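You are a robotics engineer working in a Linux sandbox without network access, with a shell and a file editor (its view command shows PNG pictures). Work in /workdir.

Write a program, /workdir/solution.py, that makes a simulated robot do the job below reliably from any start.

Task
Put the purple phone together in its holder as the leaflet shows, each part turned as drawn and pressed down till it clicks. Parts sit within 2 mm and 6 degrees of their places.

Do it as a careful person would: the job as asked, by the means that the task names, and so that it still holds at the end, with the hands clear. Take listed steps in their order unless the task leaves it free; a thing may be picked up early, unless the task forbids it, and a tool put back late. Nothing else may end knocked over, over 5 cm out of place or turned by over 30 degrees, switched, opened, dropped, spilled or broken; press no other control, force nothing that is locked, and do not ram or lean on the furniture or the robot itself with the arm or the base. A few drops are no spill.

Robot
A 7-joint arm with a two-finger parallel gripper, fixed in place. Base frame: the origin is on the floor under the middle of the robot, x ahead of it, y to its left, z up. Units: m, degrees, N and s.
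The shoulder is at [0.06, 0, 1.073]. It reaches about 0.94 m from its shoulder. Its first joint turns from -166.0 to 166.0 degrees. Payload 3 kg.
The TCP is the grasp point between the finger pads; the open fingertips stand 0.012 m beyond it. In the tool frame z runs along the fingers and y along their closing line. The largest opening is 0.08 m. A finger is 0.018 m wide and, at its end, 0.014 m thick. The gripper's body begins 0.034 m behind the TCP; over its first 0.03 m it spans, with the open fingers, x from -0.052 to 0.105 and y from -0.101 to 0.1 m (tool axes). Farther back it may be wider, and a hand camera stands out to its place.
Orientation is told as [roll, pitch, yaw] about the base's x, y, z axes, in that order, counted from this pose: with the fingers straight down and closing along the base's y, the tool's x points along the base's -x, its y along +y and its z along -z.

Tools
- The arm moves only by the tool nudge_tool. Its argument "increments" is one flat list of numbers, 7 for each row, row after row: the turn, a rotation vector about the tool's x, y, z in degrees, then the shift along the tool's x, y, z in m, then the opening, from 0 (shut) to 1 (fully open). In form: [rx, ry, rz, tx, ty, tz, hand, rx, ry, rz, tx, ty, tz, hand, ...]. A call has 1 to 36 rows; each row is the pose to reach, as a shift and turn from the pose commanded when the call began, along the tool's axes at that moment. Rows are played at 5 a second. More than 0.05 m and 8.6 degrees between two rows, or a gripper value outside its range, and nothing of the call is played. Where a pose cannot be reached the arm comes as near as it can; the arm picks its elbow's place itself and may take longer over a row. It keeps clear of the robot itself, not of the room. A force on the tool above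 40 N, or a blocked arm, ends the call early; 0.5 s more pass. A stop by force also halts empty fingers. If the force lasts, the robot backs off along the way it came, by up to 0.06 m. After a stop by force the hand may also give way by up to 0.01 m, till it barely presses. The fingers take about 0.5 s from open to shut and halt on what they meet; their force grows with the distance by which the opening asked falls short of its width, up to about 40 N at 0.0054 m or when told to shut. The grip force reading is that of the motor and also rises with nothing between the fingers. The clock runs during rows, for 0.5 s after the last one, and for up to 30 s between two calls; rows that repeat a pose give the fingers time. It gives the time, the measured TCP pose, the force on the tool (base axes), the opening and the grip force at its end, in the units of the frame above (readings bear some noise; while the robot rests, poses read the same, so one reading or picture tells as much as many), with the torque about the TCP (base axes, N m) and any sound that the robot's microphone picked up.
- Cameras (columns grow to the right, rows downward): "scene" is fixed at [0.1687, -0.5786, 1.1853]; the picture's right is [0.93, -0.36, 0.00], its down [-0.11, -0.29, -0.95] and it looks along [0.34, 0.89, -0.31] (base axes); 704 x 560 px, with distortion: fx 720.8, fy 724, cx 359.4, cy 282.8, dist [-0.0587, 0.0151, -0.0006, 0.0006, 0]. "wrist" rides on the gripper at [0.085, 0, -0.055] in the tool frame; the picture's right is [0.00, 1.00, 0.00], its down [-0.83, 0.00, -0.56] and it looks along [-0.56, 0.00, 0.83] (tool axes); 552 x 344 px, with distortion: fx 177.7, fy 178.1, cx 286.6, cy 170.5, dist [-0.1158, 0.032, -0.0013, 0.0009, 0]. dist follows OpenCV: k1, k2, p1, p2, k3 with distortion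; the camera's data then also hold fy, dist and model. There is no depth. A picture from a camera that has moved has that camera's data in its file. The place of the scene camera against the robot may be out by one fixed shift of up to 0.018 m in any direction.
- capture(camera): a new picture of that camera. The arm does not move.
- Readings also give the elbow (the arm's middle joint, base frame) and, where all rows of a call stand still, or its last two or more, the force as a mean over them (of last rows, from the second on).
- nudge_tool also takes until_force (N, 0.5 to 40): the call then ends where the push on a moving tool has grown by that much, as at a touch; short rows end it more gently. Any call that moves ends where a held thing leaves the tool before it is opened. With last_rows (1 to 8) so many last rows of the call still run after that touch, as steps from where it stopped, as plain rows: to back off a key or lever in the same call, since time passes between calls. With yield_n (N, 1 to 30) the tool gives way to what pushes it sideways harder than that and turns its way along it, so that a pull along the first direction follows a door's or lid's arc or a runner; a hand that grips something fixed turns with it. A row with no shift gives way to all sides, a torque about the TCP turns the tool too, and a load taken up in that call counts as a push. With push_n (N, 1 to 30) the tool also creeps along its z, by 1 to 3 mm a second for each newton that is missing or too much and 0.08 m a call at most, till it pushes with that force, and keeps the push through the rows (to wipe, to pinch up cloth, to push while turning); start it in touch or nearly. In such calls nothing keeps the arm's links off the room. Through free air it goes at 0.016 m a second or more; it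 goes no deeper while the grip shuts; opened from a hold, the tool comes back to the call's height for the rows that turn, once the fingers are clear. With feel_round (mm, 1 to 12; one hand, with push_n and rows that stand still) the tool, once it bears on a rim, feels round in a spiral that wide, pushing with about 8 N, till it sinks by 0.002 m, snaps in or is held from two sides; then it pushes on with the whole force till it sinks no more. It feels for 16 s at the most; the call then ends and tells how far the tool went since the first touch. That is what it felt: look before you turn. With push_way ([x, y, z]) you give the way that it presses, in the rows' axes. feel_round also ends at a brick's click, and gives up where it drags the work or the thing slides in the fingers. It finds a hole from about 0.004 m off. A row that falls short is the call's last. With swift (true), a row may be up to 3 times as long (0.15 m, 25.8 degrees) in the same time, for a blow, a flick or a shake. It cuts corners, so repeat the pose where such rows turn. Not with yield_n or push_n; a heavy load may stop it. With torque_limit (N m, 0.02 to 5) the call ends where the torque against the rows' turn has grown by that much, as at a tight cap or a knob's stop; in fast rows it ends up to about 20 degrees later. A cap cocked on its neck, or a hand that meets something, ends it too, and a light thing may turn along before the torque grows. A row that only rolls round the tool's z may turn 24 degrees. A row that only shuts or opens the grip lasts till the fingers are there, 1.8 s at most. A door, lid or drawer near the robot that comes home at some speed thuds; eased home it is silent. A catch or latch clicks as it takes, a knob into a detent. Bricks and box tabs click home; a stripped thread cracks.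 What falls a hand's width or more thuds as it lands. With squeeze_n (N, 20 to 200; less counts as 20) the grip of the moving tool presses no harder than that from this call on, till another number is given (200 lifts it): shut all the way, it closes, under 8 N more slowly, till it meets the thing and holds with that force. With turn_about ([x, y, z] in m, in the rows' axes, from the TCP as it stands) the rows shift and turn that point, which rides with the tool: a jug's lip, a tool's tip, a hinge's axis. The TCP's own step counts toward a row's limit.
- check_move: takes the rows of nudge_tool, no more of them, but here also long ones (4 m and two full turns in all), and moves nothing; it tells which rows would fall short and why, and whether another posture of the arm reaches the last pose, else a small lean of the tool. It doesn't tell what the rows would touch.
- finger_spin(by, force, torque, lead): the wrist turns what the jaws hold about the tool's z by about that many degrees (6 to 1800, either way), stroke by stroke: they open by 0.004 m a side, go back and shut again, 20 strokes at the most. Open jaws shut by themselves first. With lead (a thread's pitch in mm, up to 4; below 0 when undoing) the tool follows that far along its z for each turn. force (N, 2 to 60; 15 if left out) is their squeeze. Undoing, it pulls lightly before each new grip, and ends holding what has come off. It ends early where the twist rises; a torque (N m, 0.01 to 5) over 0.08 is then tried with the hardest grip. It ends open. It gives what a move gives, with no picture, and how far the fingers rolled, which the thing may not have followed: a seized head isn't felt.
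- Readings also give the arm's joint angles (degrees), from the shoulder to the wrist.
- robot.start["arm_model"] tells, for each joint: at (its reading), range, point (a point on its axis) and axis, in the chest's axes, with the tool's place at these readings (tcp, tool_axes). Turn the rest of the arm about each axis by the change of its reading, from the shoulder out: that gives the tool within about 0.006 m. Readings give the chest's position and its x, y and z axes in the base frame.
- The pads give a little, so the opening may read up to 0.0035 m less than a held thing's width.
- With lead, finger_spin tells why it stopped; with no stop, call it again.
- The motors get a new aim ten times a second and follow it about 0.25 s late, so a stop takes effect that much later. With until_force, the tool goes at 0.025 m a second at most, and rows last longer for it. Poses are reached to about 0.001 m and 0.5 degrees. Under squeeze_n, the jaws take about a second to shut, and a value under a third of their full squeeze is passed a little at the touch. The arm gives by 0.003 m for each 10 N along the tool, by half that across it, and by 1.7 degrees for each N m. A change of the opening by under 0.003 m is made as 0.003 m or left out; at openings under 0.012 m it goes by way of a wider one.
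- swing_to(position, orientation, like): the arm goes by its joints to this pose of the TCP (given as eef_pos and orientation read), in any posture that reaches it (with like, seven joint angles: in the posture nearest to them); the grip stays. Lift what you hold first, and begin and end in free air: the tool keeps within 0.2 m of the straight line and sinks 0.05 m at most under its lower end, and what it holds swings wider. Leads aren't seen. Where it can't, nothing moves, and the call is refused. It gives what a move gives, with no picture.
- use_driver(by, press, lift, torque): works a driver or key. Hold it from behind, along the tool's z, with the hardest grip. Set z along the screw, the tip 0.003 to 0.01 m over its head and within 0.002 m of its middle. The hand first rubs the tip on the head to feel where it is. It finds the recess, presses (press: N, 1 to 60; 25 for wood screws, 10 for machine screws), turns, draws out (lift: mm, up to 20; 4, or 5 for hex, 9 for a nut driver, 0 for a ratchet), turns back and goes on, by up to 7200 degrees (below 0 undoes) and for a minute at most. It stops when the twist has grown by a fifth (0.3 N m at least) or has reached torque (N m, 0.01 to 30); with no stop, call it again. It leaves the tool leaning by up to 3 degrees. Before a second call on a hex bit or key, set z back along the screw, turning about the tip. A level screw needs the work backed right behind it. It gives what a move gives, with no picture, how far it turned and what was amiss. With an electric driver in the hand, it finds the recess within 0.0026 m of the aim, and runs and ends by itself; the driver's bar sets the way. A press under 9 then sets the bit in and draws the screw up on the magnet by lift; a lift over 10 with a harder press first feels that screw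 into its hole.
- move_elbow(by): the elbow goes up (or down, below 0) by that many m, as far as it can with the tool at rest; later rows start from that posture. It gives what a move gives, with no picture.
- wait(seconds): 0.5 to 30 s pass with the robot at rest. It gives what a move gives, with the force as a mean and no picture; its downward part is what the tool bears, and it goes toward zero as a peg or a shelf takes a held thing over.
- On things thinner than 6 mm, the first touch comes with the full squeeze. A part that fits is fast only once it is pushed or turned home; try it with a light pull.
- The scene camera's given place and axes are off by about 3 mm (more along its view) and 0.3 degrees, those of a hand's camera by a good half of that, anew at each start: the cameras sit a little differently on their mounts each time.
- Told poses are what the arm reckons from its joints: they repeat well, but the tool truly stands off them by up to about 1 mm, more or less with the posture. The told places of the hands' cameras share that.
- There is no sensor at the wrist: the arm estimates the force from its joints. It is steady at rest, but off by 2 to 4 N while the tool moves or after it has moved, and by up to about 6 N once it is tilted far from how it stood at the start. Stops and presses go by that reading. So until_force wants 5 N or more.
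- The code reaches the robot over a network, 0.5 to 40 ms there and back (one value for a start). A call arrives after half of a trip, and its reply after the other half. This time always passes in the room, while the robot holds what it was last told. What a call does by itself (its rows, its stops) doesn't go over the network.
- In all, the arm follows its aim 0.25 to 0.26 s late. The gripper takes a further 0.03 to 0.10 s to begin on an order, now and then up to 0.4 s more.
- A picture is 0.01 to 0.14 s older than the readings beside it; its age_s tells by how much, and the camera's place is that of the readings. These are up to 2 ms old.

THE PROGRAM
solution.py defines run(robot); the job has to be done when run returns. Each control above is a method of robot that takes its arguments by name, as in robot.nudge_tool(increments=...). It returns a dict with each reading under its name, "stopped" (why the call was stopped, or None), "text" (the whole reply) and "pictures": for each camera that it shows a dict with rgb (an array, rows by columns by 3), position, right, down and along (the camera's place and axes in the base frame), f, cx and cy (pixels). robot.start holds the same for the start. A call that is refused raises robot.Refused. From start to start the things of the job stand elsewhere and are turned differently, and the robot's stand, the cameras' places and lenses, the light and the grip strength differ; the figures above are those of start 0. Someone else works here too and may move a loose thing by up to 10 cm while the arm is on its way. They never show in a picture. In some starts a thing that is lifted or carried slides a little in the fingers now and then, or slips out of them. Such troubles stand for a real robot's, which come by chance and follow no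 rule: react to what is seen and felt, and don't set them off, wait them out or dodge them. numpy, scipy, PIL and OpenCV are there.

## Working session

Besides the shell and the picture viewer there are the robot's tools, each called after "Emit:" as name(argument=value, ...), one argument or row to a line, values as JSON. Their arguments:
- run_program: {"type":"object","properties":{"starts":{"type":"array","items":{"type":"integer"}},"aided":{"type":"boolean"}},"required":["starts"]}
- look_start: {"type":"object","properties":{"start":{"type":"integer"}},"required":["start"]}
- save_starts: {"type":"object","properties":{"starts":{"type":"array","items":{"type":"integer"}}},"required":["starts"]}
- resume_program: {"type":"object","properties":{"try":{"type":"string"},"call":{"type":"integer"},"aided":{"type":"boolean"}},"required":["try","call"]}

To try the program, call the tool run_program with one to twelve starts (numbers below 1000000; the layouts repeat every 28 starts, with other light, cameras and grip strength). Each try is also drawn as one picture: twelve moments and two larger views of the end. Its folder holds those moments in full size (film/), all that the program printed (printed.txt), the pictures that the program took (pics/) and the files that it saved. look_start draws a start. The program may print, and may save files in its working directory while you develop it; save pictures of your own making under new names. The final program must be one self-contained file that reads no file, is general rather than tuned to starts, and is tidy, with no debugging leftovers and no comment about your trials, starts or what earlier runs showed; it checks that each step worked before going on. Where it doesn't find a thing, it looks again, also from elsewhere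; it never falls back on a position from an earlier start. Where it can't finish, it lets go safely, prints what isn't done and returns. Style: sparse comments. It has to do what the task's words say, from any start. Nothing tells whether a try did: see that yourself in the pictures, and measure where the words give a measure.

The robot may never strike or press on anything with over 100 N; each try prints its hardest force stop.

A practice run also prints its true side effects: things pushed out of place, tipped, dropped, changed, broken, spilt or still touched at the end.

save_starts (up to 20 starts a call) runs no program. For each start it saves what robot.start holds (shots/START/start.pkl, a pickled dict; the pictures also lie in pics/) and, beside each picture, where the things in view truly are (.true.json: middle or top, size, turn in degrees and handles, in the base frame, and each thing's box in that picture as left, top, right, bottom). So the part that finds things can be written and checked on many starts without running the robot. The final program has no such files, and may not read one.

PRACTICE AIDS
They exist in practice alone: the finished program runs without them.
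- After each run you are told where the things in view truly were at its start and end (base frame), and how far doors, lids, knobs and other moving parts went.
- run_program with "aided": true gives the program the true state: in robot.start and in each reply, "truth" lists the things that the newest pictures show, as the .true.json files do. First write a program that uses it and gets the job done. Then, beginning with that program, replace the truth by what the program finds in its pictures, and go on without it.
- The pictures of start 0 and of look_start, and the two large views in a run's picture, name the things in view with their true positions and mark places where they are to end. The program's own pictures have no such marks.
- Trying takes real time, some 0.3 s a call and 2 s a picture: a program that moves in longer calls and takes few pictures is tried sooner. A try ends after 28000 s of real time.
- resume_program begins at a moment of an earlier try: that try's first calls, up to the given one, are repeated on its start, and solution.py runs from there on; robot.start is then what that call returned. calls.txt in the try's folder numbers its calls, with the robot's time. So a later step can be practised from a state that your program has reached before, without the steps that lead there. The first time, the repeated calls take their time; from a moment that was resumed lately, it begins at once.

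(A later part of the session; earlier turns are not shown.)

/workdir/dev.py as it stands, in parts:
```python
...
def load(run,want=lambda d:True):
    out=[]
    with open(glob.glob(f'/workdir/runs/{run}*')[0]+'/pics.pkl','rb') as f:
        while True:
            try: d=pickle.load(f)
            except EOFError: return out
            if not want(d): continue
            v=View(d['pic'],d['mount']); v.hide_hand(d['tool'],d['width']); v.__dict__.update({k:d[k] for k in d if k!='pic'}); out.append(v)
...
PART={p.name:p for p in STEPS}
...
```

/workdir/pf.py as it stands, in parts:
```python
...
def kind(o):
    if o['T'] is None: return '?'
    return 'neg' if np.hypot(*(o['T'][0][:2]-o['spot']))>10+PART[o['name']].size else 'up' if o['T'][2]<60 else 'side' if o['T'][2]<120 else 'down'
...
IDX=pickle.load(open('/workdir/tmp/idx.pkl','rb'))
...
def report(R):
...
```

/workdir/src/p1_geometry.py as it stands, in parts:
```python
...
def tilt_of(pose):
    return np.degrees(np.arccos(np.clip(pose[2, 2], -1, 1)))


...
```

```bash
cd /workdir; sed -n 1,290p src/p6*
```

```text
# ---------------------------------------------------------------- the job

CRUISE, CARRY = 20.0, 14.0  # heights of the fingertips in the phone's frame
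CALIBRATION_VIEWS = [(-60, -25, 45), (-40, -32, 90), (40, -32, 90), (60, -25, 135), (85, 0, 180), (-10, 0, 180),
                     (60, 30, 225)]
PHONE_VIEWS = [(75, 0, 180), (0, 0, 180), (0, -40, 90)]
SEARCH_GRID = [(x, y) for x in range(-340, 400, 140) for y in (-110, 30)]
FIRMEST_PRESS = 31.0
ATTEMPTS = 20


@dataclass
class Grip:
    tool: np.ndarray
    width: float
    depth: float = 0.0      # how far the fingertips feel their way down beside a stray part
    grounded: bool = False  # they will meet the ground there
    usual: bool = True      # the part can go into the phone in this grip


class Job:
    def __init__(self, robot):
        self.robot, self.arm = robot, Arm(robot)
        self.mount = np.eye(4)
        self.phone = frame(450, 200, BENCH_GUESS)
        self.mats, self.homes = {}, {}
        self.levels = {name: [] for name in MATS}
        self.left = list(STEPS)
        self.misses = []   # where the fingers have failed to get hold of the part whose turn it is
        self.perch = None  # the post on which that part should be standing

    # ---- getting about

    def raised(self, tool, height=CRUISE):
        return frame(z=max(0.0, self.phone[2, 3] + height - lowest_tip(tool))) @ tool

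    def rise(self, height=CRUISE):
        above = self.raised(self.arm.aim, height)
        if above[2, 3] > self.arm.aim[2, 3] + 2:
            self.arm.move(above, pace=10, rest=0, touching=self.arm.width < 1 or self.arm.gap > 0)

    def travel(self, tool, gap):
        """Takes the empty hand to a pose, or to above it if it lies below the cruising height."""
        self.rise()
        self.arm.gap = min(gap, 80)
        self.arm.move(self.raised(tool))

    def look_from(self, tool, gap=80):
        self.travel(within_reach(self.raised(tool)), gap)
        reply = self.robot.capture(camera="wrist")
        keep(self, reply["pictures"]["wrist"])  #D
        view = View(reply["pictures"]["wrist"], self.mount)
        view.hide_hand(self.arm.pose, self.arm.width)
        return view

    def overhead(self, spot, size):
        """A pose from which the camera looks down on all that lies within `size` of a spot."""
        tool = self.raised(spot @ camera_over(-15 - 0.4 * size, 0, 0.6 * size, 0))
        if stretch(tool) > REACH or abs(winding(tool)) > 130:
            pitch = 20 if stretch(tool) > REACH - 60 else 0
            tool = frame(*spot[:3, 3], azimuth(spot) + 160) @ hand_at(57, 0, 0.7 * size, 0, pitch)
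        return tool

    # ---- the work place

    def survey(self, spot):
        return self.look_from(spot @ camera_over(0, -170, 260, 90))

    def first_views(self):
        yield View(self.robot.start["pictures"]["scene"])
        for bearing in (30, 65, 0, 100):
            yield self.survey(frame(yaw=bearing) @ frame(600, 0, BENCH_GUESS + 20, -90))

    def find_holder(self):
        for guess, likely in map(between_mats, self.first_views()):
            log("guess", xyz(guess), likely)  #D
            if likely > 0.12:
                view = self.survey(guess)
                pose, _ = search([view], HOLDER, guess, 100, np.arange(-30, 31, 3), None, 2.5)
                self.phone, score = refine([view], HOLDER, pose, [5, 5, 0, 0, 0, 3])
                log("survey", xyz(self.phone), score)  #D
                if score > 0.45:
                    return
        raise Trouble("the holder was not found")

    def touch_pad(self):
        spot = self.phone @ hand_at(0, 0, 0, 90)
        self.travel(spot, 0)
        self.arm.move(self.raised(spot, 6), pace=5)
        if not self.arm.feel_down(self.phone[2, 3] - 15, step=1.5, force=7):
            raise Trouble("the holder's pad was not felt")
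        self.phone = at_height(self.phone, lowest_tip(self.arm.pose) + 0.2)

    def calibrate(self):
        """Finds the holder and the camera's true place on the hand from views all round the holder."""
        def seen_by(view, guess):
            return inv(view.pose @ twist(guess[6:])) @ self.phone @ twist(guess[:6])

        for height in (38, 50):
            views = [self.look_from(self.phone @ camera_over(x, y, height, heading))
                     for x, y, heading in CALIBRATION_VIEWS]
            values, score = fit(views, HOLDER, seen_by, [5, 5, 0, 0, 0, 2, 3, 3, 3, 0.3, 0.3, 0.3], (5.0, 2.5, 0.7))
            self.phone, self.mount = self.phone @ twist(values[:6]), self.mount @ twist(values[6:])
            log("calibrated", xyz(self.phone), values, score)  #D
            if score > 0.3:
                return
        raise Trouble("the holder could not be measured")

    def find_mat(self, name):
        known = [self.mats[name]] if name in self.mats else []
        around = self.mats.get(name, self.phone @ frame(240 if name == "small" else -230, -30, POST_TOP))
        for stand in (self.phone, around):
            view = self.survey(stand)
            found = [search([view], laid_mat(name, parts), around, 160, np.arange(-44, 45, 2), "table", 3)
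                     for parts in (self.left, self.left[1:])]
            fits = [refine([view], [MATS[name]], guess, [5, 5, 0, 0, 0, 3])
                    for guess in known + [pose for pose, likely in found if likely > 0.5]]
            pose, score = max(fits, key=lambda result: result[1], default=(None, 0))
            log(name, [s for _, s in found], pose is not None and xyz(inv(self.phone) @ pose), score)  #D
            if score > 0.35:
                self.mats[name] = pose
                return
        if not known:
            raise Trouble(f"the mat with the {name} parts was not found")

    def post(self, part):
        x, y, turn = part.rest
        return self.mats[part.mat] @ self.homes.get(part.name, frame(x, y, 0, turn))

    def seat(self, part):
        return self.phone @ frame(*part.seat)

    def relief(self, posts=True):
        """All that stands on the table, other than the part whose turn it is."""
        things = [(pose, [MATS[name]]) for name, pose in self.mats.items()] + [(self.phone, HOLDER)]
        things += [(self.post(part), post_under(part)) for part in STEPS if posts]
        things += [(self.post(part), part.shape) for part in self.left[1:]]
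        things += [(self.seat(part), part.shape) for part in STEPS if part not in self.left]
        things += [(self.phone, BAY_GUIDES)] * (STEPS[0] not in self.left)
        return Relief(things, self.phone[2, 3] + TABLE)

    # ---- finding a part

    def find_on_post(self, part, post):
        gap = round(part.width) + 5
        view = self.look_from(self.overhead(post @ frame(yaw=part.grip[3]), part.size), gap)
        pose, score = search([view], part.shape, post, 12, np.arange(-9, 10, 3), "mat", max(0.5, part.size / 60))
        log("  search", xyz(inv(post) @ pose), score)  #D
        if score < 0.38 or apart(pose, post) > 7:
            return None
        views = [view, self.look_from(self.usual_grip(part, pose), gap)]
        pose, score = refine(views, part.shape, pose, [2, 2, 1, 0, 0, 4])
        log("  refine", xyz(inv(post) @ pose), score, truth(self, part, pose))  #D
        if score < 0.13 or apart(pose, post) > 7 or abs(pose[2, 3] - post[2, 3]) > 2.5:
            return None
        self.levels[part.mat].append(pose[2, 3])
        pose = at_height(pose, np.median(self.levels[part.mat] + [post[2, 3]] * 2))
        self.homes.setdefault(part.name, inv(self.mats[part.mat]) @ pose)
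        return pose

    def overviews(self, spots):
        return [self.look_from(self.overhead(spot @ frame(0, -25, 0, 90), 150)) for spot in spots]

    def swarm(self, skin, views, spot, reach):
        room = self.relief(posts=False)
        witnesses = [Witness(view, skin, spot, reach + skin.size + 8, room, self.earlier, self.exposure)
                     for view in views]
        return Swarm(skin, witnesses, self.relief(), self.arm.dice)

    def readings(self, part, views, pose, middle):
        """Poses that fit much the same outline: the one found, the face turned down, and the face's pattern up."""
        step, centred = max(0.5, part.size / 45), pose @ frame(*middle)
        turned = centred @ twist([0, 0, 0, 180, 0, 0])
        up, down = sorted((centred, turned), key=tilt_of)
        yield pose
        if part.size < 30:
            yield (turned if 50 < tilt_of(pose) < 130 else down) @ frame(*-middle)
        planes = [up] * int(8 < tilt_of(up) < 50) + [levelled(up) @ frame(z=z) for z in (-3, -1.5, 0, 1.5)]
        turns = np.arange(-180, 180, 6) if part.size < 30 else np.arange(-6, 7, 2)
        yield max((search(views, part.shape, plane @ frame(*-middle), 4 + part.size / 8, turns, None, step)
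                   for plane in planes), key=lambda found: found[1])[0]

    def polish(self, part, views, pose, relief):
        """Lays the part's edges onto the views; gives its pose and how well edges and pattern agree."""
        lying, rough = part.lying_at(pose)
        tilted, _ = refine(views, lying.shape, rough, [2, 2, 2, 7, 7, 5], scales=(3.0, 1.5, 0.7))
        under = relief.under(apply(tilted, lying.footprint))
        flat = np.ptp(under) == 0 and abs(tilted[2, 3] - under.max()) < 3
        if flat or tilt_of(tilted) < 6:
            fitted, edges = refine(views, lying.shape, levelled(tilted), [2, 2, 2, 0, 0, 3])
        else:
            fitted, edges = refine(views, lying.shape, tilted, [1, 1, 1, 2, 2, 2], scales=(0.7,))
        face = 0.25 if lying.tumbled else search(views, part.shape, fitted, 1, (0,), None, max(0.5, part.size / 45))[1]
        if flat:
            fitted = at_height(fitted, under.max())
        self.feat = edges, face, flat  #D
        return fitted @ inv(rough) @ pose, K['ws'] * edges + K['wf'] * (face - 0.25)

    def inspect(self, part, skin, spot, wide_views):
        """A close look from three sides at what may be the part; gives how sure that is, and its pose."""
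        spot, reach = frame(*spot[:3, 3], yaw_of(self.phone)), 8 + 0.6 * part.size
        views = [self.look_from(self.overhead(spot @ frame(yaw=180), 1.5 * part.size + 12))]
        views += [self.look_from(spot @ frame(yaw=heading) @ camera_over(-45 - 0.5 * part.size, 0, 8 + part.size, 0))
                  for heading in (135, 45)]
        swarm = self.swarm(skin, views + wide_views, spot, reach)
        found = [(0.0, swarm.search(spot, reach, 5000))]
        self.feats = []  #D
        for guess in self.readings(part, views, found[0][1], skin.middle):
            pose, agreement = self.polish(part, views, guess, swarm.relief)
            found.append((swarm.rate(pose) + agreement, pose))
            self.feats.append((pose, swarm.rate(pose), *self.feat, guess, swarm.rate(guess)))  #D
            log("    reading", xyz(inv(self.phone) @ pose), tilt_of(pose), "R", swarm.rate(guess), swarm.rate(pose), "S F", *self.feat)  #D
        return max(found, key=lambda reading: reading[0])

    def leads(self, part, changed):
        """Places worth a close look: first where the room has changed, then wherever something looks like the part."""
        post, last = self.post(part), self.arm.last_shut @ TIP
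        likely = sorted([*changed, (post, 30), (last, 18)],
                        key=lambda lead: -lead[1] / (1 + (apart(lead[0], last) / (60 + part.size)) ** 2))
        log("  changes", [(*xyz(inv(self.phone) @ p)[:2].round().tolist(), int(a)) for p, a in likely[:5]], truth(self, part, self.phone))  #D
        for centre, _ in likely[:8]:
            yield frame(*np.average([place[:3, 3] for place, _ in likely], axis=0, weights=[
                amount ** 2 * (apart(place, centre) < 6 + 1.5 * part.size) for place, amount in likely]))
        yield post
        grid = [self.phone @ frame(x, y, POST_TOP) for x, y in SEARCH_GRID]
        for spot in sorted(grid, key=lambda spot: apart(spot, last)):
            pose, likely, _ = self.sighting(part, *self.overviews([spot]), spot, 100, max(1.0, part.size / 30))
            log("  sighted", xyz(inv(self.phone) @ pose), likely, truth(self, part, pose))  #D
            if likely > 0.5 and apart(pose, self.phone) > 80:
                yield pose

    def hunt(self, part, spots, before):
        """Finds a part that is not on its post; gives how it lies and its pose."""
        for name in MATS:
            self.find_mat(name)
        changed = [(place, amount * (0.3 if apart(place, self.post(part)) < 5 + part.size else 1))
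                   for old, new in zip(before, self.overviews(spots))
                   for place, amount in changes(old, new, self.phone[2, 3] - 4, part.size)]
        best, tried = (0.0, None, None), []
        for lead in self.leads(part, changed):
            if all(apart(lead, other) > 8 + 0.6 * part.size for other in tried):
                tried.append(lead)
                lying, pose, score = self.inspect(part, lead)
                novelty = max((amount for place, amount in changed if apart(place, pose) < 6 + part.size), default=0)
                score += (score > 0) * min(novelty / 140, 0.25)
                score -= 0.12 * sum(apart(pose, miss) < 5 for miss in self.misses)
                log("  weighed", score, novelty)  #D
                best = max(best, (score, lying, pose), key=lambda found: found[0])
                if best[0] > max(0.7 - 0.05 * len(tried), 0.5):
                    break
        if best[0] < 0.25:
            raise Trouble(f"the {part.name} was not found")
        return best[1:]

    # ---- handling a part

    def usual_grip(self, part, pose):
        """The hand upright if the arm reaches that far, else leaning as little as will do."""
        x, y, z, heading = part.grip
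        leeway = 33 if part.width > 60 else 0
        tools = [pose @ hand_at(x - leeway * pitch / 24, y, z, heading, pitch)
                 for pitch in sorted(range(-24, 25, 3), key=abs)]
        tool = min(tools, key=lambda tool: max(stretch(tool), REACH))
        if leeway and stretch(tool) > FULL_REACH:  # by its near end, and higher so as to clear the holder's guides
            tool = pose @ hand_at(56, y, 1.7, heading, -24)
        return tool

    def grip_choices(self, part, pose):
        """Ways to stand the fingers astride a stray part, level with its top, each with what speaks against it."""
        x, y, *sides, _, _, top, _ = part.body
        if tilt_of(pose) < 1 and not part.tumbled:
            yield frame(z=top - part.grip[2]) @ self.usual_grip(part, pose), part.width, 0.0
        for heading in (0, 90, 180, 270):
            length, width = sides[::-1] if heading % 180 else sides
            most = min(length / 2 + 4.5, 36)
            for shift in np.linspace(-most, most, 15) if width < 70 else ():
                inner = np.clip(shift, 2 - length / 2, length / 2 - 2)
                spot = levelled(pose @ frame(x, y, top, heading) @ frame(inner)) @ frame(shift - inner)
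                cost = 0.6 + (shift / most) ** 2
                roll = np.clip(np.degrees(np.arcsin((pose @ frame(yaw=heading))[2, 1])), -14, 14)
                pitches = (0, -12, -24, 24) if stretch(spot @ hand_at(0, 0, 0, 0)) > REACH else (0,)
                for share, pitch in product((0, 0.4, 0.7, 1) if abs(roll) > 4 else (0,), pitches):
                    tool = spot @ twist([0, 0, 0, share * roll, 0, 0]) @ hand_at(0, 0, 0, 0, pitch)
                    yield tool, width, cost + abs(pitch) / 40
                if part.tumbled:  # a hand that leans back now can turn the part further
                    yield spot @ hand_at(0, 0, 0, 0, -12) @ frame(-4), width, cost - 2

    def free_grip(self, part, pose, relief, daring=0.0):
```

```bash
cd /workdir; sed -n 291,540p src/p6*
```

```text
        """The grip on a stray part in which the fingers reach furthest down its sides; `daring` varies the choice."""
        best, best_score = None, -np.inf
        for tool, width, cost in self.grip_choices(part, pose):
            soles, wide_soles = (apply(tool, sole_points(width + 5, margin)) for margin in (1.2, 4))
            x, y, _ = apply(inv(pose), soles).T
            if abs(winding(tool)) > 135 or stretch(tool) > FULL_REACH or any(
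                    outline_distance(x, y, layer).min() < 0 for layer in part.shape if layer[5] == 0):
                continue
            sink = width / 2 * abs((inv(tool) @ pose)[1, 2])
            wanted = min(part.body[6] - (-2 if part.tumbled else part.grip[2]), 15 - 2 * sink)
            bite, safe_bite = (min(relief.clearance(points) - sink, wanted) for points in (soles, wide_soles))
            score = min(bite, 3) + 0.3 * np.clip(safe_bite, 0, 3) - cost - 0.1 * sink
            score += daring * self.arm.dice.random()
            if score > best_score and bite > (1.7 if part.is_card else 0.6):
                best_score = score
                best = Grip(tool @ frame(z=bite + sink), width, bite + 2 * sink, bite < wanted, cost == 0)
        return best

    def drag_ways(self, part, pose, relief):
        """Straight ways to drag the part with the shut fingers: shifts, each with a hand's pose that gets that far."""
        square = self.mats[part.mat] if apart(pose, self.phone) > 120 else self.phone
        turn = wrap(yaw_of(square) - yaw_of(pose), 90) * part.is_card
        top = levelled(pose @ frame(*part.body[:2], part.body[6]))
        sunk = np.minimum((points := apply(pose, part.footprint))[:, 2] - relief.under(points), 0)
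        fingers = [top @ frame(yaw=heading) @ hand_at(x, y, 0, 0)
                   for y, x, heading in product((0, -11, 11), (0, -7, 7), (180, 90, 270, 0))]
        fingers = [tool for tool in fingers if abs(winding(tool)) < 110 and stretch(tool) < FULL_REACH]
        for bearing in np.radians(yaw_of(square) + np.arange(0, 360, 45)):
            way, usable = [], fingers
            for distance in range(0, 230, 2):
                shift = frame(distance * np.cos(bearing), distance * np.sin(bearing)) @ top @ frame(
                    yaw=turn * min(distance / 10, 1)) @ inv(top)
                points = apply(shift @ pose, part.footprint)
                usable = [tool for tool in usable if relief.clearance(apply(shift @ tool, sole_points(2, 2))) > -0.1]
                if not usable or (points[:, 2] - relief.under(points) < sunk - 1).any():
                    break
                way.append((shift, usable[0]))
                if relief.under((shift @ top)[:3, 3]) < relief.under(top[:3, 3]) - 1:
                    break
            yield way

    def make_room(self, part, pose, relief):
        """Drags a part that can't be gripped where it lies away from what is in the way, or a card over an edge."""
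        plans, ways = [], list(self.drag_ways(part, pose, relief))
        for way in ways:
            for index, (shift, _) in enumerate(way):
                moved = shift @ pose
                if not part.is_card:
                    moved = at_height(levelled(moved), relief.under(apply(moved, part.footprint)).max())
                if index > 1 and self.free_grip(part, moved, relief):
                    plans.append(way[:index + (3 if part.is_card else 6)])
                    break
        plans = plans or [way[:min(len(way) - 3, 14)] for way in ways if len(way) > 8]
        if not plans:
            raise Trouble(f"there is no room for the fingers beside the {part.name}")
        way = min(plans, key=lambda plan: len(plan) + 6 * self.arm.dice.random())[:18]
        arm, tool = self.arm, way[-1][1]
        self.travel(tool, 0)
        arm.move(frame(z=3 + part.size * np.sin(np.radians(tilt_of(pose)))) @ tool, pace=5, until_force=8)
        arm.feel_down(lowest_tip(tool) - 3, step=0.5, force=1.8)
        stops = [shift @ at_height(arm.aim, arm.pose[2, 3] - 0.7) for shift, _ in way]
        arm.move(stops[0], stops[min(5, len(way) - 1)], stops[-1], pace=1.2, touching=True)
        self.rise()
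        log("  slid", xyz(inv(pose) @ way[-1][0] @ pose), "to", xyz(inv(self.phone) @ way[-1][0] @ pose), truth(self, part, way[-1][0] @ pose))  #D

    def pick(self, part, pose, grip):
        """Grips the part and lifts it; returns its pose in the tool's frame."""
        arm = self.arm
        above = grip.tool @ frame(z=-grip.depth - 1.5) if grip.depth else grip.tool
        self.travel(grip.tool @ frame(z=-20) if grip.depth else above, round(grip.width) + 5)
        gently = 11 <= grip.width < 30 and not grip.grounded
        if gently:
            arm.trim_fingers(grip.width + 5.27)
        if grip.depth:
            arm.move(above, pace=3, until_force=8)
        arm.settle(above, 0.4)
        if grip.depth:
            gently &= not arm.feel_down(lowest_tip(grip.tool) + (-2 if grip.grounded else 0.4))
            log("  felt", lowest_tip(arm.pose) - lowest_tip(grip.tool), gently)  #D
            if lowest_tip(arm.pose) - lowest_tip(grip.tool) > max(2.5, grip.depth / 2):
                raise Trouble(f"the fingers do not get down beside the {part.name}")
        # A thin part is easily kicked over, so the jaws first stop just short of it.
        if gently:
            arm.stroke(arm.width - 5)
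        w1 = arm.width  #D
        arm.set_fingers(0)
        log("  gripped", grip.width, arm.width, w1, truth(self, part, pose))  #D
        if not -2.6 - 0.004 * tilt_of(pose) * grip.width < arm.width - grip.width < 1.5:
            raise Trouble(f"the {part.name} is not held by its sides")
        held = inv(arm.pose) @ levelled(pose)
        held[1, 3] = (inv(grip.tool) @ pose)[1, 3]
        self.rise(CARRY + part.size * np.sin(np.radians(tilt_of(pose))))
        return held

    def route(self, part, held):
        """Stops that keep a small part over clear ground: between the posts, then along the front of the holder."""
        if part.size > 30:
            return []
        mat, (x, y, turn), stops = self.mats[part.mat], part.rest, []
        round_front = part.seat[0] < 40 and not part.is_card
        if apart(self.arm.aim @ held, self.post(part)) < 10 and (x > -60 or round_front):
            lane = min(y + 26, 21)
            way_out = next((row for row in (21, -30) if row <= lane + 1 and (
                not round_front or (inv(self.phone) @ mat @ frame(-120, row))[1, 3] < -65)), -82)
            column = min(x - 15, -54)
            stops = [mat @ frame(*place, 0, turn) for place in (
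                (x - 15, lane), (column, lane), (column, way_out), (-125 if round_front else -100, way_out))]
        if round_front and apart(self.arm.aim @ held, self.seat(part)) > 90:
            stops.append(self.phone @ frame(part.seat[0], -80))
        return [stop @ inv(held) for stop in stops]

    def carry(self, *stops):
        height = max(CARRY, lowest_tip(self.arm.aim) - self.phone[2, 3])
        self.arm.move(*[frame(z=self.phone[2, 3] + height - lowest_tip(stop)) @ stop for stop in stops], pace=24)

    def place(self, part, held):
        tool = self.raised(self.seat(part) @ frame(z=1.4) @ inv(held), part.floor)
        self.carry(*self.route(part, held), tool)
        log("  held", self.arm.width, truth(self, part, self.arm.pose @ held))  #D
        self.arm.settle(tool, 0.22, part.size)
        log("  release", self.arm.width, xyz(inv(self.seat(part)) @ self.arm.pose @ held))  #D
        self.let_go()
        log("  placed", truth(self, part, self.seat(part)))  #D

    def put_down(self, part, held, post):
        tools = [post @ frame(z=0.5, yaw=turn) @ inv(held) for turn in sorted(range(-90, 91, 10), key=abs)]
        tool = within_reach(min(tools, key=lambda tool: max(abs(winding(tool)), 135)))
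        self.carry(tool)
        self.arm.move(tool, pace=4, touching=True, until_force=10)
        self.let_go()
        self.perch = post
        log("  put back", truth(self, part, post))  #D

    def turn_over(self, part):
        """Tips the hand on its side just above a clear spot, so that the part rolls over as it is let go."""
        spot = self.mats["small"] @ frame(0, 20) if part.is_card else self.phone @ frame(55, -105, TABLE)
        upright, tipped, low = (spot @ hand_at(0, 0, z, 160, pitch) for z, pitch in ((70, 0), (90, 85), (56, 85)))
        self.carry(upright)
        self.arm.move(upright, tipped)
        try:
            self.arm.move(low, pace=5, touching=True, until_force=10)
            self.arm.set_fingers(self.arm.width + 12)
        finally:
            self.arm.move(tipped, upright, pace=15)
        log("  turned over", truth(self, part, self.phone))  #D

    def let_go(self):
        self.arm.set_fingers(max(12.5, self.arm.width + 5))
        self.rise()

    def press(self, part):
        """Presses with the shut fingers till the part clicks; tells whether it is home."""
        spot = self.phone @ hand_at(*part.press, part.grip[3])
        self.travel(spot, 0)
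        self.arm.set_fingers(0)
        for wary in (True,) * 6 + (False,):
            if not self.arm.bear_down(spot, 5 if part is STEPS[0] else FIRMEST_PRESS, wary):
                break
        proud = lowest_tip(self.arm.pose) - lowest_tip(spot)
        self.rise()
        return self.check_chassis(proud) if part is STEPS[0] else self.arm.clicked

    def check_chassis(self, proud):
        """The chassis has no catch: it is home when it lies flat on the pad, and then it tells the phone's place."""
        views = [self.look_from(self.phone @ camera_over(x, y, CRUISE, heading)) for x, y, heading in PHONE_VIEWS]
        pose, score = refine(views, CHASSIS_MARKS, self.phone, [2, 2, 1, 0, 0, 1])
        offset = untwist(inv(self.phone) @ pose)
        log("phone", offset, score, proud)  #D
        if score < 0.3 or proud > 1 or np.abs(offset).max() > 1.8:
            return False
        self.phone = at_height(pose, self.phone[2, 3])
        return True

    def put_in(self, part, held):
        self.place(part, held)
        return self.arm.clicked or self.press(part)

    def advance(self, part, attempt, spots, before):
        """Brings the part a step nearer to its place from wherever it lies; tells whether it is home."""
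        perch, self.perch = self.perch, None
        lying, pose = part, None if perch is None else self.find_on_post(part, perch)
        if pose is None:
            lying, pose = self.hunt(part, spots, before)
        elif stretch(tool := self.usual_grip(part, pose)) <= FULL_REACH:
            return self.put_in(part, self.pick(part, pose, Grip(tool, part.width)))
        relief = self.relief()
        grip = self.free_grip(lying, pose, relief, 0.7 * min(max(attempt - 1, 0), 3))
        seated = not lying.tumbled and apart(pose, self.seat(part)) < 1.2 and tilt_of(pose) < 8
        if seated and (attempt % 3 == 1 or grip is None):
            return self.press(part)
        if grip is None:
            self.make_room(lying, pose, relief)
            return False
        log("  free grip", untwist(inv(pose) @ grip.tool @ TIP @ twist([0, 0, 0, 0, 180, 0])), grip.width, grip.depth, grip.grounded, "U" if grip.usual else "")  #D
        self.misses.append(pose)
        held = self.pick(lying, pose, grip)
        self.misses.pop()
        if grip.usual:
            return self.put_in(part, held)
        if lying.tumbled:
            self.turn_over(part)
        else:
            self.put_down(part, held, self.post(STEPS[0] if part.mat == "large" else part))
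        return False

    def install(self, part):
        log(part.name)  #D
        post, problem = self.post(part), "it would not go home"
        spots = [self.phone @ frame(np.sign((inv(self.phone) @ post)[0, 3]) * 20, -20, POST_TOP),
                 frame(*post[:3, 3], yaw_of(self.phone))]
        before = self.overviews(spots)
        self.perch, self.misses, self.arm.last_shut, self.arm.clicked = post, [], post, False
        for attempt in range(ATTEMPTS):
            try:
                if self.advance(part, attempt, spots, before):
                    return
            except Trouble as trouble:
                log("  TROUBLE", trouble, truth(self, part, self.phone))  #D
                problem = trouble
                self.let_go()
                if self.arm.clicked:
                    return
        raise Trouble(problem)

    def run(self):
        try:
            self.find_holder()
            self.touch_pad()
            self.calibrate()
            for name in MATS:
                self.find_mat(name)
            for part in STEPS:
                self.install(part)
                self.left.remove(part)
        except (Trouble, self.robot.Refused) as trouble:
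            print(f"Stopped: {trouble}. Not fitted: {', '.join(part.name for part in self.left)}.")
        self.let_go()
        self.arm.move(frame(z=150) @ within_reach(self.arm.aim), touching=True)


def run(robot):
    Job(robot).run()
```

```bash
cd /workdir; cat pf.py; cat mk2.py; cat x18.py x24.py x25.py; cat summ.py
```

```text
from dev import *
import dev; dev.log=lambda *a:None
def mkview(d):
    v=View(d['pic'],d['mount']); v.hide_hand(d['tool'],d['width']); v.__dict__.update({k:d[k] for k in d if k!='pic'}); return v
def kind(o):
    if o['T'] is None: return '?'
    return 'neg' if np.hypot(*(o['T'][0][:2]-o['spot']))>10+PART[o['name']].size else 'up' if o['T'][2]<60 else 'side' if o['T'][2]<120 else 'down'
def solve(c,seed=0):
    o=pickle.load(open(c['fn'],'rb')); part=PART[o['name']]; vs=[mkview(d) for d in o['views']]; J=job(vs[0],part.name)
    rng=np.random.default_rng(seed); g=o['T'][0][:2]+rng.normal(0,3,2) if kind(o) not in('neg','?') else o['spot']
    spot=frame(*g,J.phone[2,3]-6,yaw_of(J.phone)); skin=Skin(part.shape)
    B=[mkview(b) for b in o['before']]; px=B[1].rgb
    J.exposure=np.median(px[px[...,2]>1.5*px[...,0]+25][:,2])/K.get('ex',115); J.earlier=B
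    for b in B:
        for u0,v0,u1,v1 in b.boxes(inv(b.pose)@J.post(part),part.shape,3): b.clear[v0:v1,u0:u1]=0
    it=iter(vs); J.look_from=lambda *a:next(it); J.overhead=lambda *a:None; A=[mkview(a) for a in o['after']]
    sc,pose=J.inspect(part,skin,spot,A)
    return dict(pose=pose@frame(*skin.middle),feats=[(f[0]@frame(*skin.middle),*f[1:5],f[5]@frame(*skin.middle),f[6]) for f in J.feats],score=sc,W=vs+A,skin=skin,J=J,part=part)
def show(r,label='',px=130):
    ims=[]; p=r['pose']; h=int(18+1.7*r['part'].size)
    for i,w in enumerate(r['W'][:4]):
        v=w; uv=v.pixels(apply(inv(v.pose)@p,r['skin'].points)); hh=min(h if i<3 else h*2//3,170)
        u=np.clip(np.int32(v.pixels(apply(inv(v.pose),p[:3,3]))),hh,[552-hh,344-hh]); im=crop(v,p[:3,3],hh,px,label=label or ' '); label=''
        cv2.polylines(im,[np.int32(cv2.convexHull(np.float32((uv-u+hh+.5)*px/2/hh-.5))*16)],True,(255,0,255),1,cv2.LINE_AA,4); ims.append(im)
    return ims
IDX=pickle.load(open('/workdir/tmp/idx.pkl','rb'))
for k,c in enumerate(IDX): c['k']=k
def work(k):
    cv2.setNumThreads(1); r=solve(IDX[k]); return k,{x:r[x] for x in('pose','feats','score')}
def report(R):
    out={}; bad=0
    for k,r in R:
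        c=IDX[k]; kd=kind(c); p=PART[c['name']]; tag=''; t=tilt_of(r['pose'])
        if kd not in('neg','?'):
            e=np.linalg.norm(r['pose'][:3,3]-c['T'][0])
            if e>2: tag+=f'e{e:.0f}'
            if abs(t-c['T'][2])>12: tag+=f't{t:.0f}/{c["T"][2]}'
            elif t<30 and c['T'][2]<30 and 'coin' not in p.name and abs(wrap(yaw_of(r['pose'])-c['T'][1],90 if 'camera' in p.name else 180 if 'shield' in p.name or p.name[:3] in('ear','spe','lin') else 360))>7: tag+='y'
        elif kd=='neg' and np.linalg.norm(r['pose'][:3,3]-c['T'][0])<4: continue
        bad+=bool(tag); out.setdefault(p.name,{}).setdefault(kd if kd in('neg','?') else 'pos',[]).append((r['score'],k,tag))
    for n in PART:
        if n in out:
            o=out[n]; P=sorted(o.get('pos',[])); N=sorted(o.get('neg',[]),reverse=True)
            print(n[:7],len(P),'low',*['%.0f'%(100*s) for s,k,t in P[:4]],'| neg',*['%.0f(%d)'%(100*s,k) for s,k,t in N[:3]],'|',*['%d:%s'%(k,t) for s,k,t in P if t],*(['?']+['%.0f'%(100*s) for s,k,t in sorted(o['?'],reverse=True)[::2]] if '?' in o else []))
    P=np.array([s for o in out.values() for s,*_ in o.get('pos',[])]); N=np.array([s for o in out.values() for s,*_ in o.get('neg',[])])
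    print('bad',bad,'pos q',np.quantile(P,[.02,.05,.1,.25,.5]),'neg q',np.quantile(N,[.5,.8,.9,1]) if len(N) else '')
if __name__=='__main__':
    from multiprocessing import Pool
    sys.tracebacklimit=-1 if False else 1000
    K.update(eval('dict(%s)'%sys.argv[1])); sel=eval('lambda c,kd,p:'+sys.argv[2]); t=time.time()
    with Pool(2) as P: R=P.map(work,[c['k'] for c in IDX if sel(c,kind(c),PART[c['name']]) and not 586<c['k']<594],4)
    pickle.dump(R,open('tmp/R.pkl','wb')); report(R); print(len(R),'in',int(time.time()-t))
# one file per close look: 3 close views + before/after overviews
from dev import *
import os,collections
def build(d):
    recs=[]; out=[]; seen=[]; before={}; after={}; prev=None
    with open(d+'/pics.pkl','rb') as f:
        while True:
            try: r=pickle.load(f)
            except EOFError: break
            name=r['tag'].rsplit(' ',1)[0]; k=r['tag'].split()[-1]
            if k=='overviews':
                b=before.setdefault(name,[])
                if len(b)<2: b.append(r)
                else:
                    for i in (0,1):
                        if np.abs(untwist(inv(b[i]['tool'])@r['tool'])).max()<2.5: after.setdefault(name,{})[i]=r
                for n in list(before):
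                    if n!=name: before.pop(n); after.pop(n,None)
            recs=(recs+[r])[-3:] if k=='inspect' else []
            if len(recs)==3:
                g=recs; hs=[wrap(yaw_of(r['tool'])-yaw_of(r['phone'])) for r in g]
                if abs(wrap(hs[1]-135))<8 and abs(wrap(hs[2]-45))<8 and abs(wrap(hs[0]-135))>8:
                    recs=[]; p=PART[name]
                    r=g[1]; cam=r['tool']@inv(frame(yaw=135)@camera_over(-45-.5*p.size,0,0,0)); spot=cam[:2,3]
                    t=[t for t in r['truth'] or [] if t['name'].endswith(name)]
                    T=(np.array(t[0]['centre'])*1000,t[0]['yaw'],t[0]['tilt']) if t else None
                    key=(name,spot,T and T[2])
                    if len(after.get(name,{}))==2 and not any(k[0]==name and np.hypot(*(k[1]-spot))<6 and k[2]==key[2] for k in seen):
                        seen.append(key); strip=lambda r:dict(r,truth=None)
                        o=dict(run=d[5:],name=name,spot=spot,T=T,views=[strip(r) for r in g],before=[strip(r) for r in before[name]],after=[strip(after[name][i]) for i in (0,1)])
                        fn='tmp/cases/%s_%02d.pkl'%(d[5:].replace('start',''),len(seen)); pickle.dump(o,open(fn,'wb'))
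                        out.append(dict(fn=fn,name=name,spot=spot,T=T,local=apply(inv(r['phone']),[*spot,0])[:2]))
    return out
idx=pickle.load(open('tmp/idx.pkl','rb')) if os.path.exists('tmp/idx.pkl') else []
for pat in sys.argv[1:]:
    for d in sorted(glob.glob('runs/'+pat+'*')):
        if os.path.exists(d+'/pics.pkl'): idx+=build(d)
pickle.dump(idx,open('tmp/idx.pkl','wb'))
c=collections.Counter((o['name'],'?' if o['T'] is None else 'neg' if np.hypot(*(o['T'][0][:2]-o['spot']))>10+PART[o['name']].size else 'up' if o['T'][2]<60 else 'side' if o['T'][2]<120 else 'down') for o in idx)
for n in PART: print(n,{k[1]:v for k,v in c.items() if k[0]==n})
print(len(idx))

_carry=Job.carry; DROPPED=set(); RNG=[]; FLIP=0.25
_place=Job.place
def place(self,part,held):
    if not RNG: RNG.append(np.random.default_rng(int(self.mats["small"][0,3]*1000)))
    if part.name not in DROPPED and not part.is_card:
        DROPPED.add(part.name)
        if part.size<30 and RNG[0].random()<FLIP: self.turn_over(part); raise Trouble("INJECTED flip")
        INJECT.update(drop=RNG[0].uniform(0,.9),width=self.arm.width)
    _place(self,part,held)
Job.place=place
_install=Job.install
def install(self,part):
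    try: _install(self,part)
    except Trouble as e:
        log("  GIVEUP",e)
        if part.name in("chassis","logic board"): raise
Job.install=install
ATTEMPTS=9
SEARCH_GRID=[]

DROPPED=set(); RNG=[]; FLIP=0.25; RATE=0.4
_place=Job.place
def place(self,part,held):
    if not RNG: RNG.append(np.random.default_rng(int(self.mats["small"][0,3]*1000)))
    if part.name not in DROPPED:
        DROPPED.add(part.name)
        if part.is_card or RNG[0].random()<RATE:
            if part.size<30 and not part.is_card and RNG[0].random()<FLIP: self.turn_over(part); raise Trouble("INJECTED flip")
            INJECT.update(drop=RNG[0].uniform(0,.9),width=self.arm.width)
    _place(self,part,held)
Job.place=place
_install=Job.install
def install(self,part):
    try: _install(self,part)
    except Trouble as e:
        log("  GIVEUP",e)
        if part.name in("chassis","logic board"): raise
Job.install=install
ATTEMPTS=14
_adv = Job.advance
def adv(s, *a):
    if time.time() - T0 > 1000: log("  GIVEUP"); raise s.robot.Refused("dev time cap")
    return _adv(s, *a)
Job.advance = adv
import sys,re,glob,numpy as np
def blocks(path):
    out=[]
    for l in open(path):
        m=re.match(r'\s*\d+ ([a-z][a-z ]+)$',l.rstrip())
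        if m: out.append([m[1],[]])
        elif out: out[-1][1].append(l.rstrip()[5:].strip())
    return out
def T(l):
    m=re.search(r'T<(.*)>',l); return m[1] if m else ''
def short(lines):
    s=[]
    for l in lines:
        w=l.split()[0]
        if l.startswith('TROUBLE'):
            why=next((v for k,v in (('INJ','inj'),('left the tool','SLIP'),('no room','noroom'),('not found','notfound'),('its sides','notheld'),('force','FORCE'),('get down','nodown'),('reach','reach')) if k in l),l[8:30])
            s.append(why+('@'+re.sub(r'\.\d','',T(l)) if why in('inj','SLIP','notheld','FORCE') else ''))
        elif w=='fitted':
            t=T(l).split(); s.append(('F' if 'True' in l else 'f')+('?' if not t else '+' if np.hypot(float(t[0]),float(t[1]))<2.5 else '-')+('!' if t and ('True' in l)!=(int(t[4][1:])>60) else ''))
        elif w=='free': s.append('g'+l.split(']')[1].split()[1][:3]+('U' if l.endswith('U') else ''))
        elif w=='put': s.append('back('+re.sub(r'\.\d','',T(l))+')')
        elif w=='press': s.append('CLICK' if 'True' in l else 'noclick')
        elif w in('GIVEUP','CRASH','gave'): s.append(w)
        elif 'passed its limit' in l and w=='>>': s.append('40N')
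        elif w=='turned': s.append('turn@'+re.sub(r'\.\d','',T(l)))
        elif w=='slid': s.append('slid@'+re.sub(r'\.\d','',T(l)))
    return ' '.join(s)
if __name__=='__main__':
    for d in sorted(glob.glob(f'runs/{sys.argv[1]}*')):
        print('==',d)
        for name,lines in blocks(d+'/log.txt'):
            if len(sys.argv)>2:
                if sys.argv[2] in name: print('\n'.join(l[:200] for l in lines if not re.match('settle|small|large|release',l))[:int(sys.argv[3]) if len(sys.argv)>3 else 2500])
            elif short(lines) not in('CLICK','noclick' if name=='chassis' else ''): print(name[:8],short(lines)[:230])
```

```bash
cd /workdir; cat > tune.py <<'E'
from pf import *
R=pickle.load(open('tmp/R.pkl','rb'))
def ev(ws,wf,off,verbose=False,g0=None):
    RR=[]
    for k,r in R:
        c=[(0.0,r['feats'][0][5])]
        for pose,rate,edges,face,flat,guess,rg in r['feats']:
            f=0 if face==0.25 else face-off
            c.append((rate+ws*edges+wf*f,pose))
        s,p=max(c,key=lambda x:x[0]); RR.append((k,dict(pose=p,score=s)))
    if verbose: report(RR)
    geo=flip=0
    for k,r in RR:
        c=IDX[k]
        if kind(c) in('neg','?'): continue
        t=tilt_of(r['pose']); e=np.linalg.norm(r['pose'][:3,3]-c['T'][0])
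        geo+=e>2.5; flip+=abs(t-c['T'][2])>40
    return geo,flip
for ws in (.3,.5,.8,1.2):
    for wf in (.4,.6,1.,1.5):
        print(ws,wf,[ev(ws,wf,off) for off in (.15,.25,.35,.45,.55)])
for k,r in R:
    c=IDX[k]
    if kind(c) in('up','down') and PART[c['name']].size<30 and (abs(tilt_of(r['pose'])-c['T'][2])>40 or 0):
        print(k,c['name'],c['T'][2],[(int(tilt_of(f[0])),round(f[1],2),round(f[2],2),round(f[3],2)) for f in r['feats']])
E
python3 tune.py
```

```text
0.3 0.4 [(np.int64(13), np.int64(8)), (np.int64(13), np.int64(5)), (np.int64(14), np.int64(7)), (np.int64(16), np.int64(11)), (np.int64(16), np.int64(18))]
0.3 0.6 [(np.int64(14), np.int64(8)), (np.int64(13), np.int64(7)), (np.int64(14), np.int64(6)), (np.int64(15), np.int64(11)), (np.int64(16), np.int64(22))]
0.3 1.0 [(np.int64(17), np.int64(14)), (np.int64(16), np.int64(10)), (np.int64(15), np.int64(8)), (np.int64(16), np.int64(12)), (np.int64(15), np.int64(21))]
0.3 1.5 [(np.int64(20), np.int64(21)), (np.int64(18), np.int64(15)), (np.int64(18), np.int64(13)), (np.int64(18), np.int64(21)), (np.int64(16), np.int64(22))]
0.5 0.4 [(np.int64(12), np.int64(6)), (np.int64(12), np.int64(4)), (np.int64(12), np.int64(5)), (np.int64(13), np.int64(9)), (np.int64(15), np.int64(15))]
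0.5 0.6 [(np.int64(13), np.int64(7)), (np.int64(13), np.int64(7)), (np.int64(12), np.int64(5)), (np.int64(12), np.int64(8)), (np.int64(15), np.int64(17))]
0.5 1.0 [(np.int64(15), np.int64(12)), (np.int64(15), np.int64(9)), (np.int64(15), np.int64(8)), (np.int64(15), np.int64(11)), (np.int64(14), np.int64(20))]
0.5 1.5 [(np.int64(18), np.int64(17)), (np.int64(18), np.int64(14)), (np.int64(18), np.int64(13)), (np.int64(17), np.int64(13)), (np.int64(16), np.int64(22))]
0.8 0.4 [(np.int64(12), np.int64(6)), (np.int64(12), np.int64(4)), (np.int64(12), np.int64(5)), (np.int64(12), np.int64(8)), (np.int64(12), np.int64(10))]
0.8 0.6 [(np.int64(12), np.int64(6)), (np.int64(12), np.int64(6)), (np.int64(12), np.int64(5)), (np.int64(12), np.int64(8)), (np.int64(13), np.int64(13))]
0.8 1.0 [(np.int64(14), np.int64(11)), (np.int64(13), np.int64(7)), (np.int64(13), np.int64(7)), (np.int64(12), np.int64(8)), (np.int64(14), np.int64(16))]
0.8 1.5 [(np.int64(18), np.int64(17)), (np.int64(16), np.int64(13)), (np.int64(16), np.int64(11)), (np.int64(15), np.int64(11)), (np.int64(15), np.int64(21))]
1.2 0.4 [(np.int64(11), np.int64(6)), (np.int64(11), np.int64(4)), (np.int64(11), np.int64(5)), (np.int64(11), np.int64(5)), (np.int64(11), np.int64(9))]
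1.2 0.6 [(np.int64(11), np.int64(6)), (np.int64(11), np.int64(6)), (np.int64(11), np.int64(5)), (np.int64(11), np.int64(7)), (np.int64(11), np.int64(10))]
1.2 1.0 [(np.int64(12), np.int64(9)), (np.int64(12), np.int64(7)), (np.int64(11), np.int64(7)), (np.int64(11), np.int64(8)), (np.int64(12), np.int64(12))]
1.2 1.5 [(np.int64(14), np.int64(13)), (np.int64(14), np.int64(12)), (np.int64(12), np.int64(8)), (np.int64(13), np.int64(9)), (np.int64(14), np.int64(16))]
30 ear speaker 180 [(89, 0.44, 0.21, 0.25), (89, 0.43, 0.21, 0.25), (0, 0.39, 0.81, 0.05)]
114 coin motor 180 [(89, -0.56, 0.08, 0.25), (62, -0.19, 0.17, 0.25), (0, -0.12, 0.35, 0.18)]
176 speaker block 47 [(89, 0.53, 0.03, 0.25), (89, 0.45, 0.03, 0.25), (90, 0.12, 0.04, 0.25)]
261 micro sim 180 [(179, 1.16, 0.82, 0.25), (179, 1.16, 0.82, 0.25), (0, 1.05, 0.84, 0.44)]
288 memory card 180 [(179, 1.2, 0.6, 0.25), (179, 1.2, 0.6, 0.25), (0, 1.05, 0.19, 0.89)]
486 micro sim 180 [(179, 1.16, 0.88, 0.25), (179, 1.16, 0.88, 0.25), (0, 1.02, 0.88, 0.5)]
531 memory card 131 [(89, 0.38, 0.09, 0.25), (89, 0.38, 0.09, 0.25), (57, 0.48, 0.07, 0.25)]
```

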